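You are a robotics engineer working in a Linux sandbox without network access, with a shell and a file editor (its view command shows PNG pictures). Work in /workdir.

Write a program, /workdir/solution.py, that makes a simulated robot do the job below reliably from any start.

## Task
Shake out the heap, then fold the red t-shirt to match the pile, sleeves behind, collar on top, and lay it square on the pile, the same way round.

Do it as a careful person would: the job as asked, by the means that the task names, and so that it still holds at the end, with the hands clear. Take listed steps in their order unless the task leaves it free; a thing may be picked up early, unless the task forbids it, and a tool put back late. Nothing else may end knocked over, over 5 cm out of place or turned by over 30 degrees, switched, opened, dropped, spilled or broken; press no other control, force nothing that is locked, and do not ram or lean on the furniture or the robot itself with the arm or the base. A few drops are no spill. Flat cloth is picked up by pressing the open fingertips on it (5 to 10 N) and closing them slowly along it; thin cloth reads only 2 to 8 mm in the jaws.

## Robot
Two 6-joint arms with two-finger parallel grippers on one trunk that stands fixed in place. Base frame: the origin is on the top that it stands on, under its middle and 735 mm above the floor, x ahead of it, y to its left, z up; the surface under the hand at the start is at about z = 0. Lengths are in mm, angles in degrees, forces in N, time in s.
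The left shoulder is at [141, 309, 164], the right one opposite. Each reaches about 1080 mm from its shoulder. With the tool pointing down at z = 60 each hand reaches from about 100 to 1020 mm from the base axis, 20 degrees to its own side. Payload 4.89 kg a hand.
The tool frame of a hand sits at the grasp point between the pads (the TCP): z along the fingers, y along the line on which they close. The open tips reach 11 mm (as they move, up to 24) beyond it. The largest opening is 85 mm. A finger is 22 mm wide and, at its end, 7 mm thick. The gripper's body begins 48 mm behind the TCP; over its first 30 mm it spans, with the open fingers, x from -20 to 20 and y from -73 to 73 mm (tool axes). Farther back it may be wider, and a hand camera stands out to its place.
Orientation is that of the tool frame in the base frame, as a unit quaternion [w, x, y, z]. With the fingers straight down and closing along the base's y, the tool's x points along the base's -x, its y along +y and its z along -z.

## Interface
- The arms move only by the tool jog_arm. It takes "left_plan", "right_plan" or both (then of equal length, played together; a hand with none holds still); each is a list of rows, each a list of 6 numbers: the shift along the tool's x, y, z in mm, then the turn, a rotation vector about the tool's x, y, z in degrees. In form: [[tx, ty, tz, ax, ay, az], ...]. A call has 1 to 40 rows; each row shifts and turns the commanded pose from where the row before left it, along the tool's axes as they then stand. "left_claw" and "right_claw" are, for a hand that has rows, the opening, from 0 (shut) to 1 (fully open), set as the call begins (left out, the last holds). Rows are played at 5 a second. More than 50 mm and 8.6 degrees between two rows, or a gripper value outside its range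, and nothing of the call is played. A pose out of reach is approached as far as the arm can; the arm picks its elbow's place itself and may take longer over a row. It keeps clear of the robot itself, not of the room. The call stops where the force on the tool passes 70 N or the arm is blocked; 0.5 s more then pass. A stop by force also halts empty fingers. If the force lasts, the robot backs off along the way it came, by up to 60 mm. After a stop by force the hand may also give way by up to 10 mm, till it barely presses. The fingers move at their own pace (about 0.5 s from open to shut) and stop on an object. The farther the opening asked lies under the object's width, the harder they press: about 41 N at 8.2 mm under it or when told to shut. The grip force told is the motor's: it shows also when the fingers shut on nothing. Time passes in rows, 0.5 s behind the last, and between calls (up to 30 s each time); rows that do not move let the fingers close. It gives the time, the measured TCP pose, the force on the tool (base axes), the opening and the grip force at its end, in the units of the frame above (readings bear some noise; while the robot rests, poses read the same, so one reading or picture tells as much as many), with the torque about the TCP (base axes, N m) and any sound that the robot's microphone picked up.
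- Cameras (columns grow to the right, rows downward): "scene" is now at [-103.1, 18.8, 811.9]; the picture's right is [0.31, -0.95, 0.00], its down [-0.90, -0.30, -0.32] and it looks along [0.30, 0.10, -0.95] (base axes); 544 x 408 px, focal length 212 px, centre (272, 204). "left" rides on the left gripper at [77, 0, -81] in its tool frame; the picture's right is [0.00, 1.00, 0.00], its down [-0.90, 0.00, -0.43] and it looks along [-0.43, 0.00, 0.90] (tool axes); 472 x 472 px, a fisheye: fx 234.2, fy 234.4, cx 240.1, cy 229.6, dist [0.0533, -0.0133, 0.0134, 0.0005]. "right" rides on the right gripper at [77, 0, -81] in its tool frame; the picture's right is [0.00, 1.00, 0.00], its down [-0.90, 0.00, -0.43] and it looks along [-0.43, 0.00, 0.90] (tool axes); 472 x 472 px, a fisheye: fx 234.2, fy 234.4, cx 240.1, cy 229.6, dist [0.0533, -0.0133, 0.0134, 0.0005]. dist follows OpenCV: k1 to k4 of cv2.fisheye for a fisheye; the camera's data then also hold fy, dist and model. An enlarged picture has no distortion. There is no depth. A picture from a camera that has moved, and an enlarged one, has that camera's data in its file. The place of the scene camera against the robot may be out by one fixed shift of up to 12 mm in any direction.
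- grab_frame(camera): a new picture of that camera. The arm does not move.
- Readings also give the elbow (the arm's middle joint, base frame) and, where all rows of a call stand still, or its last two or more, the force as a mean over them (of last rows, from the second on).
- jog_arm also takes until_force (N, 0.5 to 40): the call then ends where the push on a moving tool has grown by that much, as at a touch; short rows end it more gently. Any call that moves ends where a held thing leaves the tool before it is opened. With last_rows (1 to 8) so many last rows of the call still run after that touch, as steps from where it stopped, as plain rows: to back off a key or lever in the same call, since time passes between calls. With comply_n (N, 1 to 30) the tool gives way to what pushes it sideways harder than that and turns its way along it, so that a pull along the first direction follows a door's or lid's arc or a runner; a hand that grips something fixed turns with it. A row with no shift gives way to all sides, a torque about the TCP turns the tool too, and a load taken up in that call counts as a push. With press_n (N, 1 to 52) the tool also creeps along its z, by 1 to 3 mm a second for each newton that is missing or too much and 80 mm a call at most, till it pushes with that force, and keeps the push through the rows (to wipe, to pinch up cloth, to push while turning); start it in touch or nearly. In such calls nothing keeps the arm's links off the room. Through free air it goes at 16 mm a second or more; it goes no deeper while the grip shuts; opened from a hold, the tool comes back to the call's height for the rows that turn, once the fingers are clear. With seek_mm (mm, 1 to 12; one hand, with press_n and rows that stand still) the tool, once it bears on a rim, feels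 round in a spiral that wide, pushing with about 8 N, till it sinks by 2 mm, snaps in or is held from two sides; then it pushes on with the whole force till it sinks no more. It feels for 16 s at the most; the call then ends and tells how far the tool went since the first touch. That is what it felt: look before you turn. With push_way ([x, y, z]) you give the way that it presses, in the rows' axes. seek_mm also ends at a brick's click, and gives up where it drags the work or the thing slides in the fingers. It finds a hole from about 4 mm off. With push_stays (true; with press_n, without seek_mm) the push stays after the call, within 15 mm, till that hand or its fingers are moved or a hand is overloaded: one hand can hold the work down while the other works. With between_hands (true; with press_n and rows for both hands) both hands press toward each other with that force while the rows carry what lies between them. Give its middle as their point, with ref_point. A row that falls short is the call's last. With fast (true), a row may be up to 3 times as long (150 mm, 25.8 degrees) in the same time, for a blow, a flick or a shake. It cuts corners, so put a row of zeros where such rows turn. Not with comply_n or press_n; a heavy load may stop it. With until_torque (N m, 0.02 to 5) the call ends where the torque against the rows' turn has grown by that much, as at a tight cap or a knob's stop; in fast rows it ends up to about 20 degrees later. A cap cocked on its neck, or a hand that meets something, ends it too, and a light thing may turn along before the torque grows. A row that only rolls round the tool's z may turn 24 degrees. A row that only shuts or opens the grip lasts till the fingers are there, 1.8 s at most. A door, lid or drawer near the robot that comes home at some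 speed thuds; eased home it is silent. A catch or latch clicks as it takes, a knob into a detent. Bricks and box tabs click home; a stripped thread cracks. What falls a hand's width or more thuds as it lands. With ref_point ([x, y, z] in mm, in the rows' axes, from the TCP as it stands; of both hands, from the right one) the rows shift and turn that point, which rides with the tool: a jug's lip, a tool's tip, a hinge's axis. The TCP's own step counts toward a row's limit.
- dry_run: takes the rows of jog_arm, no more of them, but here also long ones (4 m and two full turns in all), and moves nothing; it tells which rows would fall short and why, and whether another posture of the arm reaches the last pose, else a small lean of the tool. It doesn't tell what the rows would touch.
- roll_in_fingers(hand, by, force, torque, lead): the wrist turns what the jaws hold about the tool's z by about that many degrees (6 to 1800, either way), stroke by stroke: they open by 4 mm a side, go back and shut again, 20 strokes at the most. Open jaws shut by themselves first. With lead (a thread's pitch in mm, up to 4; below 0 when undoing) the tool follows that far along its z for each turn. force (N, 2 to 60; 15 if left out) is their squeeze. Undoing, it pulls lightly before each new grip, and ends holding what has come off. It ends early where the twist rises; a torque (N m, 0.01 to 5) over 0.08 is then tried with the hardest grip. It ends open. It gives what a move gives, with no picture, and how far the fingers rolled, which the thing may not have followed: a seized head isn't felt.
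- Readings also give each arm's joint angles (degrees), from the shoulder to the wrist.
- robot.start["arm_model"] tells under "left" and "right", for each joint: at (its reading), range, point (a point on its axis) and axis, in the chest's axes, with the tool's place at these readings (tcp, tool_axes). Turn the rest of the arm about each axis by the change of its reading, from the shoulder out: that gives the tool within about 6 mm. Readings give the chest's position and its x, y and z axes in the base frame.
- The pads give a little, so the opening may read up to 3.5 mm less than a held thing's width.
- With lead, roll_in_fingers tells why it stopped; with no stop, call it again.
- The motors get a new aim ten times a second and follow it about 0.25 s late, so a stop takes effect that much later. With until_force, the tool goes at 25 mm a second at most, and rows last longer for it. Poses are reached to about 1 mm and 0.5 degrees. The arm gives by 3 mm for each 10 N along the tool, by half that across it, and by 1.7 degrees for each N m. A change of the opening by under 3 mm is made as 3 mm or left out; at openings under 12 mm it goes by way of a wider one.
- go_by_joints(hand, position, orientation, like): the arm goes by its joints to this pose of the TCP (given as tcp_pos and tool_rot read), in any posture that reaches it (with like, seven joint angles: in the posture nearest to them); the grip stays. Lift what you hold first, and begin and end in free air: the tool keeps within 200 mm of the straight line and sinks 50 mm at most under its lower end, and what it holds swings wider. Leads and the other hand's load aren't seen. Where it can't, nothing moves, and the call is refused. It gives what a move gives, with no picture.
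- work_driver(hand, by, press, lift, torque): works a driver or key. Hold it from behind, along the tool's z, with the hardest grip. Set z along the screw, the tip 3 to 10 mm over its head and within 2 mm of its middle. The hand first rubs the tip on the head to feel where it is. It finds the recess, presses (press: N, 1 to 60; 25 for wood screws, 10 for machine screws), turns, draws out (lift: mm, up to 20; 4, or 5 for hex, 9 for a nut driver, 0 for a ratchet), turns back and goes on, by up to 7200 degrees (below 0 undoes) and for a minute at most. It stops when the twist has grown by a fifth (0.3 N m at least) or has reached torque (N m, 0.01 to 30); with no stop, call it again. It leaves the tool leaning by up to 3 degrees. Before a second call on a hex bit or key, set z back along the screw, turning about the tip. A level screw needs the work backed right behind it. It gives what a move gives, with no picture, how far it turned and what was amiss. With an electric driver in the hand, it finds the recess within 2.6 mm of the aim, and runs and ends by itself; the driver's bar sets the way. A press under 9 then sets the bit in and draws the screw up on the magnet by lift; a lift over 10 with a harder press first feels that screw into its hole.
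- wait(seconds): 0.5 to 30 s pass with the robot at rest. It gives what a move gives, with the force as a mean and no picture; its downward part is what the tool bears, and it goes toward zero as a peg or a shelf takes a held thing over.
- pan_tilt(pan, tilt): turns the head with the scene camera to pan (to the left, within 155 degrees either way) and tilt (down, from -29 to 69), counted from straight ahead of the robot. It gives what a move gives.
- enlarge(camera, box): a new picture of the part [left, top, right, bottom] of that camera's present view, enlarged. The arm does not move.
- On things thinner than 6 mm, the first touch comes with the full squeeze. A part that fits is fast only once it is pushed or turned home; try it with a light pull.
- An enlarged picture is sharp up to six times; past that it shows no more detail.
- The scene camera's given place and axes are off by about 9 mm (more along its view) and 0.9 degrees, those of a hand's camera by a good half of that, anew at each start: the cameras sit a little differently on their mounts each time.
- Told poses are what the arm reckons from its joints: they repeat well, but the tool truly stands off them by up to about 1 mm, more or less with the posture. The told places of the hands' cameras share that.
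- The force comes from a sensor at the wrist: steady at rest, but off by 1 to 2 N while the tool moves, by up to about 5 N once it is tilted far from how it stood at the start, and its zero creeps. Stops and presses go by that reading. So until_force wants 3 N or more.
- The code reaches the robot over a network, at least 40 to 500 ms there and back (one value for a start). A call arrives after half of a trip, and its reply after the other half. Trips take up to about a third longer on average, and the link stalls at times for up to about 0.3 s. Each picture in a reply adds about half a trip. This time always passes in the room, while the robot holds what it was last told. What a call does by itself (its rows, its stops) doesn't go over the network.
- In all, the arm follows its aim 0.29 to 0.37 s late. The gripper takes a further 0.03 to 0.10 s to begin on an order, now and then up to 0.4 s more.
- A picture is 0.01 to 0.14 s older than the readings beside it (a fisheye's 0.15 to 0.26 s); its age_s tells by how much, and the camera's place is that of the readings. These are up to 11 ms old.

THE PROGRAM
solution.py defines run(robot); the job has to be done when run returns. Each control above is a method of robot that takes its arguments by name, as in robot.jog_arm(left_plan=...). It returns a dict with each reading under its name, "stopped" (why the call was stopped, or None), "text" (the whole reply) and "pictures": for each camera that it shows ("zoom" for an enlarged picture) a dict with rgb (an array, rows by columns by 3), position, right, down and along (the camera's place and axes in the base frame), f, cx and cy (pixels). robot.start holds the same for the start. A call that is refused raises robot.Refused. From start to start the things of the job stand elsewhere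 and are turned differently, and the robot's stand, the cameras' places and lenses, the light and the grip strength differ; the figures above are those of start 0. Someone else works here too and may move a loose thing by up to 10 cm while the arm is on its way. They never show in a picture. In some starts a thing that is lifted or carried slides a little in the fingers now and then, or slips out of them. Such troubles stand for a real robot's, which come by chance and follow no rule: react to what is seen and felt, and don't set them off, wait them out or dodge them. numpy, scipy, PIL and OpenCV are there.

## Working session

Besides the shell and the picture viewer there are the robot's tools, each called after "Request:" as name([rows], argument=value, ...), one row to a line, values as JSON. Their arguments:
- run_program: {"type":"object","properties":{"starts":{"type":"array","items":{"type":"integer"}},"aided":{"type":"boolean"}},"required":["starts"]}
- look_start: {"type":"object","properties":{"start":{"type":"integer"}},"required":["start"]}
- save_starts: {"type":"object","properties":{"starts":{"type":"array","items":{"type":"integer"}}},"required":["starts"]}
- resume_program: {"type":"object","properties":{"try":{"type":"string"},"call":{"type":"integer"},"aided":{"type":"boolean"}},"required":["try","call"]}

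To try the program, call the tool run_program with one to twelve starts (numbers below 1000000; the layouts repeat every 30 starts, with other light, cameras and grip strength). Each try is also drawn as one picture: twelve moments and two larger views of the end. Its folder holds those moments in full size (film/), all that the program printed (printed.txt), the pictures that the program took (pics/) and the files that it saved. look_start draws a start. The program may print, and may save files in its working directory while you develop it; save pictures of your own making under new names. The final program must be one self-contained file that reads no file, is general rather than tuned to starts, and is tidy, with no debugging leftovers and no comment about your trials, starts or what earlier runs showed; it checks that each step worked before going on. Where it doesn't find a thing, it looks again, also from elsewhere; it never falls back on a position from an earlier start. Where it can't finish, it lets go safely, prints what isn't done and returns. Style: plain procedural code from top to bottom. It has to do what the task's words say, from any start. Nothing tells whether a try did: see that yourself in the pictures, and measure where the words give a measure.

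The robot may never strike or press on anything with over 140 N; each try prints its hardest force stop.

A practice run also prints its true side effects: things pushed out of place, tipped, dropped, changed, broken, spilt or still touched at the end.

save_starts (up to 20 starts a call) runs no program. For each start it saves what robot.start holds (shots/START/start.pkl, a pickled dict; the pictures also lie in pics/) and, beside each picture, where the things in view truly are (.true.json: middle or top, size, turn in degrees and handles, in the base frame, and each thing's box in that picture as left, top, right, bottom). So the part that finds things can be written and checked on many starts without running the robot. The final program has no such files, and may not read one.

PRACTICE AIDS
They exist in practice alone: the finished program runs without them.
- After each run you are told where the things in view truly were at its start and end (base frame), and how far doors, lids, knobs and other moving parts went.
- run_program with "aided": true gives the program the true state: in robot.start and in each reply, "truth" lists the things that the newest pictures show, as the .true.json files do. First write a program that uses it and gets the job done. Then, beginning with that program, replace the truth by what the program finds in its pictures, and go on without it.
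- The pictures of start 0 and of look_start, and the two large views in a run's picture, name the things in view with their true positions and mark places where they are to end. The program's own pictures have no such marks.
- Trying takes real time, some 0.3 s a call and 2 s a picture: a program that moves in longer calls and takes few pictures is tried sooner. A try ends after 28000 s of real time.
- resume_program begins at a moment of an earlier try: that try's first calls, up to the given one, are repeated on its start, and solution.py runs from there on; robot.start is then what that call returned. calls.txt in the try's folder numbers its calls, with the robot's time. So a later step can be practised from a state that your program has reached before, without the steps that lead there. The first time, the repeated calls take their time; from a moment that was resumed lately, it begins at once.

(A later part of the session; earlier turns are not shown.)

Request:
run_program(starts=[120,124,127,128,132,136,137,138,141,143,144,148])

```text
start 120: the program ran to its end; ended at 258 s after 136 calls; force stops 0; side effects: none; picture: runs/034_start120/film.png
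truly, at the start (base frame, mm): red t-shirt middle [117.0, 111.0, 32.0], its own corners (two of the hem, then the upper outer ends) [[196.0, 115.0, 1.0], [124.0, 106.0, 1.0], [68.0, 209.0, 1.0], [172.0, 34.0, 1.0]], the middle of its top edge [33.0, 133.0, 5.0], 21% lying open; folded cream t-shirt middle [419.0, 274.0, 41.0], turned 81.0 degrees; folded blue t-shirt middle [422.0, 287.0, 20.0], turned 78.0 degrees; linen board middle [421.0, 278.0, 5.0], turned 79.0 degrees
truly, at the end (base frame, mm): red t-shirt middle [422.0, 276.0, 65.0], its own corners (two of the hem, then the upper outer ends) [[329.0, 234.0, 57.0], [339.0, 326.0, 53.0], [365.0, 327.0, 61.0], [347.0, 240.0, 66.0]], the middle of its top edge [304.0, 300.0, 48.0], 28% lying open; folded cream t-shirt middle [419.0, 274.0, 41.0], turned 81.0 degrees; folded blue t-shirt middle [422.0, 287.0, 20.0], turned 78.0 degrees; linen board middle [421.0, 278.0, 5.0], turned 79.0 degrees

start 124: the program ran to its end; ended at 317 s after 169 calls; force stops 0; side effects: none; picture: runs/034_start124/film.png
truly, at the start (base frame, mm): red t-shirt middle [123.0, 129.0, 32.0], its own corners (two of the hem, then the upper outer ends) [[44.0, 125.0, 1.0], [116.0, 134.0, 1.0], [172.0, 31.0, 1.0], [68.0, 206.0, 1.0]], the middle of its top edge [207.0, 107.0, 5.0], 21% lying open; folded cream t-shirt middle [384.0, 213.0, 41.0], turned 81.0 degrees; folded blue t-shirt middle [387.0, 226.0, 20.0], turned 78.0 degrees; linen board middle [386.0, 217.0, 5.0], turned 79.0 degrees
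truly, at the end (base frame, mm): red t-shirt middle [395.0, 211.0, 67.0], its own corners (two of the hem, then the upper outer ends) [[315.0, 193.0, 58.0], [317.0, 271.0, 55.0], [343.0, 196.0, 66.0], [343.0, 197.0, 60.0]], the middle of its top edge [277.0, 229.0, 53.0], 27% lying open; folded cream t-shirt middle [384.0, 213.0, 41.0], turned 81.0 degrees; folded blue t-shirt middle [387.0, 226.0, 20.0], turned 78.0 degrees; linen board middle [386.0, 217.0, 5.0], turned 79.0 degrees
trying again: the arms would be in each other's way
trying again: the arms would be in each other's way

start 127: the program ran to its end; ended at 252 s after 135 calls; force stops 0; side effects: none; picture: runs/034_start127/film.png
truly, at the start (base frame, mm): red t-shirt middle [117.0, 111.0, 32.0], its own corners (two of the hem, then the upper outer ends) [[196.0, 115.0, 1.0], [124.0, 106.0, 1.0], [68.0, 209.0, 1.0], [172.0, 34.0, 1.0]], the middle of its top edge [33.0, 133.0, 5.0], 21% lying open; folded cream t-shirt middle [419.0, 290.0, 41.0], turned 111.0 degrees; folded blue t-shirt middle [416.0, 297.0, 20.0], turned 109.0 degrees; linen board middle [418.0, 295.0, 5.0], turned 110.0 degrees
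truly, at the end (base frame, mm): red t-shirt middle [431.0, 304.0, 67.0], its own corners (two of the hem, then the upper outer ends) [[370.0, 250.0, 62.0], [337.0, 324.0, 61.0], [392.0, 254.0, 76.0], [410.0, 259.0, 66.0]], the middle of its top edge [320.0, 280.0, 53.0], 26% lying open; folded cream t-shirt middle [419.0, 290.0, 41.0], turned 111.0 degrees; folded blue t-shirt middle [416.0, 297.0, 20.0], turned 109.0 degrees; linen board middle [418.0, 295.0, 5.0], turned 110.0 degrees

start 128: the program ran to its end; ended at 234 s after 121 calls; force stops 0; side effects: none; picture: runs/034_start128/film.png
truly, at the start (base frame, mm): red t-shirt middle [117.0, 111.0, 32.0], its own corners (two of the hem, then the upper outer ends) [[196.0, 115.0, 1.0], [124.0, 106.0, 1.0], [68.0, 209.0, 1.0], [172.0, 34.0, 1.0]], the middle of its top edge [33.0, 133.0, 5.0], 21% lying open; folded cream t-shirt middle [439.0, 182.0, 41.0], turned 99.0 degrees; folded blue t-shirt middle [437.0, 185.0, 20.0], turned 96.0 degrees; linen board middle [439.0, 187.0, 5.0], turned 97.0 degrees
truly, at the end (base frame, mm): red t-shirt middle [450.0, 186.0, 68.0], its own corners (two of the hem, then the upper outer ends) [[381.0, 134.0, 55.0], [364.0, 225.0, 53.0], [397.0, 158.0, 79.0], [406.0, 123.0, 77.0]], the middle of its top edge [326.0, 163.0, 51.0], 27% lying open; folded cream t-shirt middle [439.0, 182.0, 41.0], turned 99.0 degrees; folded blue t-shirt middle [437.0, 185.0, 20.0], turned 96.0 degrees; linen board middle [439.0, 187.0, 5.0], turned 97.0 degrees

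start 132: the program ran to its end; ended at 298 s after 135 calls; force stops 0; side effects: none; picture: runs/034_start132/film.png
truly, at the start (base frame, mm): red t-shirt middle [117.0, 111.0, 32.0], its own corners (two of the hem, then the upper outer ends) [[196.0, 115.0, 1.0], [124.0, 106.0, 1.0], [68.0, 209.0, 1.0], [172.0, 34.0, 1.0]], the middle of its top edge [33.0, 133.0, 5.0], 21% lying open; folded cream t-shirt middle [367.0, 298.0, 41.0], turned 106.0 degrees; folded blue t-shirt middle [365.0, 301.0, 20.0], turned 103.0 degrees; linen board middle [367.0, 303.0, 5.0], turned 105.0 degrees
truly, at the end (base frame, mm): red t-shirt middle [379.0, 304.0, 66.0], its own corners (two of the hem, then the upper outer ends) [[322.0, 254.0, 68.0], [268.0, 351.0, 53.0], [307.0, 313.0, 57.0], [337.0, 251.0, 69.0]], the middle of its top edge [270.0, 266.0, 53.0], 27% lying open; folded cream t-shirt middle [367.0, 298.0, 41.0], turned 106.0 degrees; folded blue t-shirt middle [365.0, 301.0, 20.0], turned 103.0 degrees; linen board middle [367.0, 303.0, 5.0], turned 105.0 degrees

start 136: the program ran to its end; ended at 266 s after 146 calls; force stops 0; side effects: none; picture: runs/034_start136/film.png
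truly, at the start (base frame, mm): red t-shirt middle [123.0, 129.0, 32.0], its own corners (two of the hem, then the upper outer ends) [[44.0, 125.0, 1.0], [116.0, 134.0, 1.0], [172.0, 31.0, 1.0], [68.0, 206.0, 1.0]], the middle of its top edge [207.0, 107.0, 5.0], 21% lying open; folded cream t-shirt middle [396.0, 249.0, 41.0], turned 107.0 degrees; folded blue t-shirt middle [394.0, 252.0, 20.0], turned 104.0 degrees; linen board middle [396.0, 254.0, 5.0], turned 105.0 degrees
truly, at the end (base frame, mm): red t-shirt middle [403.0, 257.0, 67.0], its own corners (two of the hem, then the upper outer ends) [[371.0, 180.0, 67.0], [326.0, 287.0, 55.0], [350.0, 264.0, 83.0], [367.0, 254.0, 68.0]], the middle of its top edge [287.0, 217.0, 52.0], 30% lying open; folded cream t-shirt middle [397.0, 249.0, 41.0], turned 107.0 degrees; folded blue t-shirt middle [394.0, 252.0, 20.0], turned 104.0 degrees; linen board middle [396.0, 254.0, 5.0], turned 105.0 degrees

start 137: the program ran to its end; ended at 326 s after 158 calls; force stops 0; side effects: none; picture: runs/034_start137/film.png
truly, at the start (base frame, mm): red t-shirt middle [117.0, 111.0, 32.0], its own corners (two of the hem, then the upper outer ends) [[196.0, 115.0, 1.0], [124.0, 106.0, 1.0], [68.0, 209.0, 1.0], [172.0, 34.0, 1.0]], the middle of its top edge [33.0, 133.0, 5.0], 21% lying open; folded cream t-shirt middle [366.0, 290.0, 41.0], turned 75.0 degrees; folded blue t-shirt middle [371.0, 299.0, 20.0], turned 73.0 degrees; linen board middle [369.0, 294.0, 5.0], turned 74.0 degrees
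truly, at the end (base frame, mm): red t-shirt middle [373.0, 284.0, 65.0], its own corners (two of the hem, then the upper outer ends) [[286.0, 247.0, 59.0], [296.0, 340.0, 53.0], [308.0, 264.0, 72.0], [302.0, 290.0, 58.0]], the middle of its top edge [260.0, 303.0, 53.0], 28% lying open; folded cream t-shirt middle [366.0, 290.0, 41.0], turned 75.0 degrees; folded blue t-shirt middle [371.0, 299.0, 20.0], turned 73.0 degrees; linen board middle [369.0, 294.0, 5.0], turned 74.0 degrees

start 138: the program ran to its end; ended at 290 s after 146 calls; force stops 0; side effects: none; picture: runs/034_start138/film.png
truly, at the start (base frame, mm): red t-shirt middle [123.0, 129.0, 32.0], its own corners (two of the hem, then the upper outer ends) [[44.0, 125.0, 1.0], [116.0, 134.0, 1.0], [172.0, 31.0, 1.0], [68.0, 206.0, 1.0]], the middle of its top edge [207.0, 107.0, 5.0], 21% lying open; folded cream t-shirt middle [445.0, 220.0, 41.0], turned 84.0 degrees; folded blue t-shirt middle [448.0, 234.0, 20.0], turned 81.0 degrees; linen board middle [447.0, 225.0, 5.0], turned 82.0 degrees
truly, at the end (base frame, mm): red t-shirt middle [457.0, 219.0, 68.0], its own corners (two of the hem, then the upper outer ends) [[374.0, 181.0, 58.0], [381.0, 261.0, 55.0], [443.0, 224.0, 64.0], [423.0, 265.0, 80.0]], the middle of its top edge [342.0, 245.0, 53.0], 27% lying open; folded cream t-shirt middle [445.0, 220.0, 41.0], turned 84.0 degrees; folded blue t-shirt middle [448.0, 234.0, 20.0], turned 81.0 degrees; linen board middle [447.0, 225.0, 5.0], turned 82.0 degrees

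start 141: the program ran to its end; ended at 1627 s after 749 calls; force stops 0; side effects: none; picture: runs/034_start141/film.png
truly, at the start (base frame, mm): red t-shirt middle [123.0, 129.0, 32.0], its own corners (two of the hem, then the upper outer ends) [[44.0, 125.0, 1.0], [116.0, 134.0, 1.0], [172.0, 31.0, 1.0], [68.0, 206.0, 1.0]], the middle of its top edge [207.0, 107.0, 5.0], 21% lying open; folded cream t-shirt middle [408.0, 267.0, 41.0], turned 120.0 degrees; folded blue t-shirt middle [406.0, 278.0, 20.0], turned 117.0 degrees; linen board middle [406.0, 272.0, 5.0], turned 118.0 degrees
truly, at the end (base frame, mm): red t-shirt middle [420.0, 270.0, 68.0], its own corners (two of the hem, then the upper outer ends) [[395.0, 187.0, 72.0], [315.0, 322.0, 71.0], [341.0, 276.0, 69.0], [384.0, 226.0, 61.0]], the middle of its top edge [329.0, 213.0, 53.0], 28% lying open; folded cream t-shirt middle [408.0, 267.0, 41.0], turned 120.0 degrees; folded blue t-shirt middle [405.0, 278.0, 20.0], turned 117.0 degrees; linen board middle [406.0, 272.0, 5.0], turned 118.0 degrees
this attempt failed: the folded shirt measures [232. 213.]
this attempt failed: the folded shirt measures [229. 212.]
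this attempt failed: the folded shirt measures [235. 212.]
trying again: the fingers get no hold on the cloth

start 143: the program ran to its end; ended at 268 s after 136 calls; force stops 0; side effects: none; picture: runs/034_start143/film.png
truly, at the start (base frame, mm): red t-shirt middle [117.0, 111.0, 32.0], its own corners (two of the hem, then the upper outer ends) [[196.0, 115.0, 1.0], [124.0, 106.0, 1.0], [68.0, 209.0, 1.0], [172.0, 34.0, 1.0]], the middle of its top edge [33.0, 133.0, 5.0], 21% lying open; folded cream t-shirt middle [401.0, 221.0, 41.0], turned 79.0 degrees; folded blue t-shirt middle [404.0, 233.0, 20.0], turned 76.0 degrees; linen board middle [403.0, 226.0, 5.0], turned 78.0 degrees
truly, at the end (base frame, mm): red t-shirt middle [411.0, 221.0, 65.0], its own corners (two of the hem, then the upper outer ends) [[324.0, 185.0, 56.0], [361.0, 262.0, 73.0], [343.0, 245.0, 60.0], [380.0, 236.0, 57.0]], the middle of its top edge [287.0, 235.0, 52.0], 28% lying open; folded cream t-shirt middle [401.0, 221.0, 41.0], turned 79.0 degrees; folded blue t-shirt middle [404.0, 233.0, 20.0], turned 76.0 degrees; linen board middle [403.0, 226.0, 5.0], turned 78.0 degrees

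start 144: the program ran to its end; ended at 275 s after 142 calls; force stops 0; side effects: none; picture: runs/034_start144/film.png
truly, at the start (base frame, mm): red t-shirt middle [117.0, 111.0, 32.0], its own corners (two of the hem, then the upper outer ends) [[196.0, 115.0, 1.0], [124.0, 106.0, 1.0], [68.0, 209.0, 1.0], [172.0, 34.0, 1.0]], the middle of its top edge [33.0, 133.0, 5.0], 21% lying open; folded cream t-shirt middle [405.0, 206.0, 41.0], turned 84.0 degrees; folded blue t-shirt middle [407.0, 220.0, 20.0], turned 81.0 degrees; linen board middle [407.0, 211.0, 5.0], turned 83.0 degrees
truly, at the end (base frame, mm): red t-shirt middle [414.0, 208.0, 66.0], its own corners (two of the hem, then the upper outer ends) [[346.0, 194.0, 61.0], [335.0, 253.0, 56.0], [367.0, 203.0, 67.0], [357.0, 181.0, 62.0]], the middle of its top edge [294.0, 227.0, 52.0], 27% lying open; folded cream t-shirt middle [405.0, 206.0, 41.0], turned 84.0 degrees; folded blue t-shirt middle [407.0, 220.0, 20.0], turned 81.0 degrees; linen board middle [407.0, 211.0, 5.0], turned 83.0 degrees

start 148: the program ran to its end; ended at 314 s after 161 calls; force stops 0; side effects: none; picture: runs/034_start148/film.png
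truly, at the start (base frame, mm): red t-shirt middle [123.0, 129.0, 32.0], its own corners (two of the hem, then the upper outer ends) [[44.0, 125.0, 1.0], [116.0, 134.0, 1.0], [172.0, 31.0, 1.0], [68.0, 206.0, 1.0]], the middle of its top edge [207.0, 107.0, 5.0], 21% lying open; folded cream t-shirt middle [377.0, 200.0, 41.0], turned 96.0 degrees; folded blue t-shirt middle [375.0, 204.0, 20.0], turned 94.0 degrees; linen board middle [378.0, 205.0, 5.0], turned 95.0 degrees
truly, at the end (base frame, mm): red t-shirt middle [395.0, 202.0, 68.0], its own corners (two of the hem, then the upper outer ends) [[321.0, 114.0, 53.0], [291.0, 263.0, 53.0], [373.0, 196.0, 79.0], [366.0, 195.0, 56.0]], the middle of its top edge [285.0, 176.0, 53.0], 27% lying open; folded cream t-shirt middle [377.0, 200.0, 41.0], turned 96.0 degrees; folded blue t-shirt middle [375.0, 204.0, 20.0], turned 94.0 degrees; linen board middle [378.0, 205.0, 5.0], turned 95.0 degrees
```

```bash
cd /workdir; timeout 400 python3 dev/ev2.py runs/034_start*
```

```text
120 off [-1  7 10 -3] size [236 188] turn -2 stick [1 5 2] fill 0.93 collar -1 | cream seen [221. 188.] [2. 0.] pics 47 err [0.6 0.2 6.7]
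124 off [ 2 -4  2  0] size [232 185] turn 1 stick [1 5 6] fill 0.91 collar 3 | cream seen [221. 188.] [1. 0.] pics 62 err [3.1 2.  0.9]
127 off [ 4 16  1 -8] size [229 192] turn -4 stick [1 9 3] fill 0.87 collar 6 | cream seen [221. 187.] [1. 1.] pics 47 err [-3.6  5.   3.3]
128 off [ 2  6 10 -9] size [238 177] turn -4 stick [2 2 2] fill 0.91 collar -15 | cream seen [221. 188.] [2. 1.] pics 42 err [ 0.  -1.1  4.1]
132 off [ 6  8  0 -8] size [235 189] turn -1 stick [3 8 2] fill 0.88 collar None | cream seen [222. 187.] [2. 1.] pics 47 err [-5.   7.7  1.7]
136 off [ 2 19 10  4] size [240 211] turn -1 stick [1 7 7] fill 0.87 collar -6 | cream seen [221. 187.] [3. 2.] pics 52 err [ 2.1 -3.1  6. ]
137 off [3 2 2 8] size [230 200] turn 3 stick [ 1 10  7] fill 0.88 collar -5 | cream seen [220. 188.] [1. 1.] pics 52 err [-6.9  2.8 12.9]
138 off [1 4 4 7] size [235 198] turn -2 stick [ 3  3 14] fill 0.86 collar 14 | cream seen [220. 188.] [1. 2.] pics 52 err [-0.8 -1.   1.9]
141 off [ 1 10 -1  8] size [228 207] turn -3 stick [1 7 7] fill 0.86 collar -11 | cream seen [223. 188.] [2. 2.] pics 228 err [-4.5 -7.5  5.2]
143 off [ 4  1 12  0] size [240 190] turn 4 stick [1 8 3] fill 0.89 collar -7 | cream seen [220. 188.] [1. 2.] pics 47 err [-4.3  3.7 13.6]
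144 off [ 6  0  4 -7] size [238 183] turn 1 stick [3 5 6] fill 0.91 collar 5 | cream seen [221. 187.] [3. 3.] pics 47 err [ 3.  -2.4 -0.5]
148 off [ 6  9 -8  7] size [224 206] turn 2 stick [ 1 11  7] fill 0.87 collar None | cream seen [221. 187.] [3. 3.] pics 56 err [-2.7  3.2  3.5]
```

View /tmp/t.png

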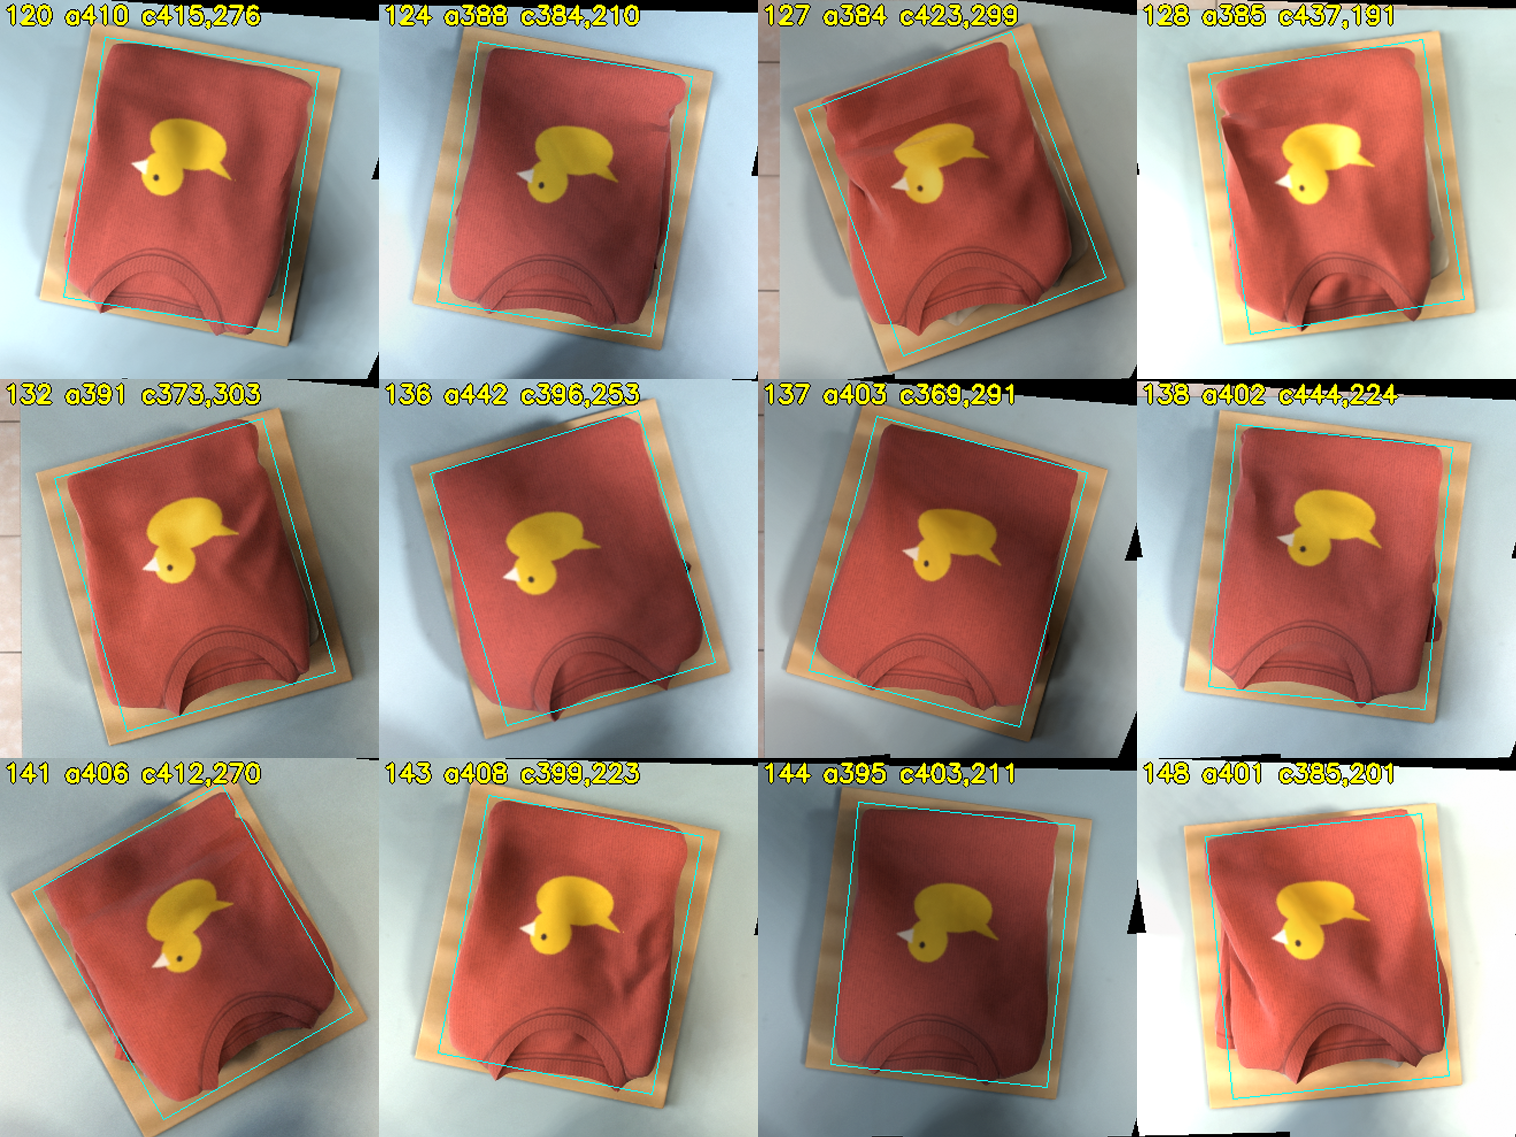

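```bash
cd /workdir; cmp solution.py /tmp/solution_034.py && echo same; for d in runs/034_start*; do echo "$d: $(cat $d/printed.txt | tr '\n' ';')"; done; grep -n "#" solution.py | cut -c1-150; ls
```

```text
same
runs/034_start120: 
runs/034_start124: trying again: the arms would be in each other's way;trying again: the arms would be in each other's way;
runs/034_start127: 
runs/034_start128: 
runs/034_start132: 
runs/034_start136: 
runs/034_start137: 
runs/034_start138: 
runs/034_start141: this attempt failed: the folded shirt measures [232. 213.];this attempt failed: the folded shirt measures [229. 212.];this attempt failed: the folded shirt measures [235. 212.];trying again: the fingers get no hold on the cloth;
runs/034_start143: 
runs/034_start144: 
runs/034_start148: 
15:TIP = 23.0                      # from the TCP to the ends of the nearly shut fingers
16:WRIST = 242.0                   # from the TCP back to the wrist
17:PRESS = 8.0                     # N, of the fingertips on the cloth
24:GAIN_IN_TURNING = 15.0          # the folded shirt grows this much longer as it is turned over by its fold
25:HEM_DRIFT = 5.0                 # and its hem slides this far toward the side that was folded last
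28:now = {}                        # the robot's latest readings
29:room = {}                       # what has been seen of the table, the pile and the camera's own error
36:# ---------------------------------------------------------------- small geometry
71:# ---------------------------------------------------------------- arms
72:# A pose is the place of a hand's fingertips and the rotation of its tool.
338:# ---------------------------------------------------------------- seeing
339:# A plan is a picture of the table from straight above, one pixel a millimetre.
343:WORK = np.array([400.0, -190.0])        # the middle of the free part of the table
577:# ---------------------------------------------------------------- the shirt's shape
578:# The shirt's frame stands in the middle of its hem and heads toward its collar.
697:# ---------------------------------------------------------------- shaking out
698:# A line is where the two hands hold the cloth: x, y, z, the heading from the right to the left one, and their distance.
914:# ---------------------------------------------------------------- folding
971:# ---------------------------------------------------------------- onto the pile
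1001:    # how far short of the end the hands are, how high over the pile, and how far they would lean
build.sh
dev
pics
runs
shots
solution.py
src
start0
```

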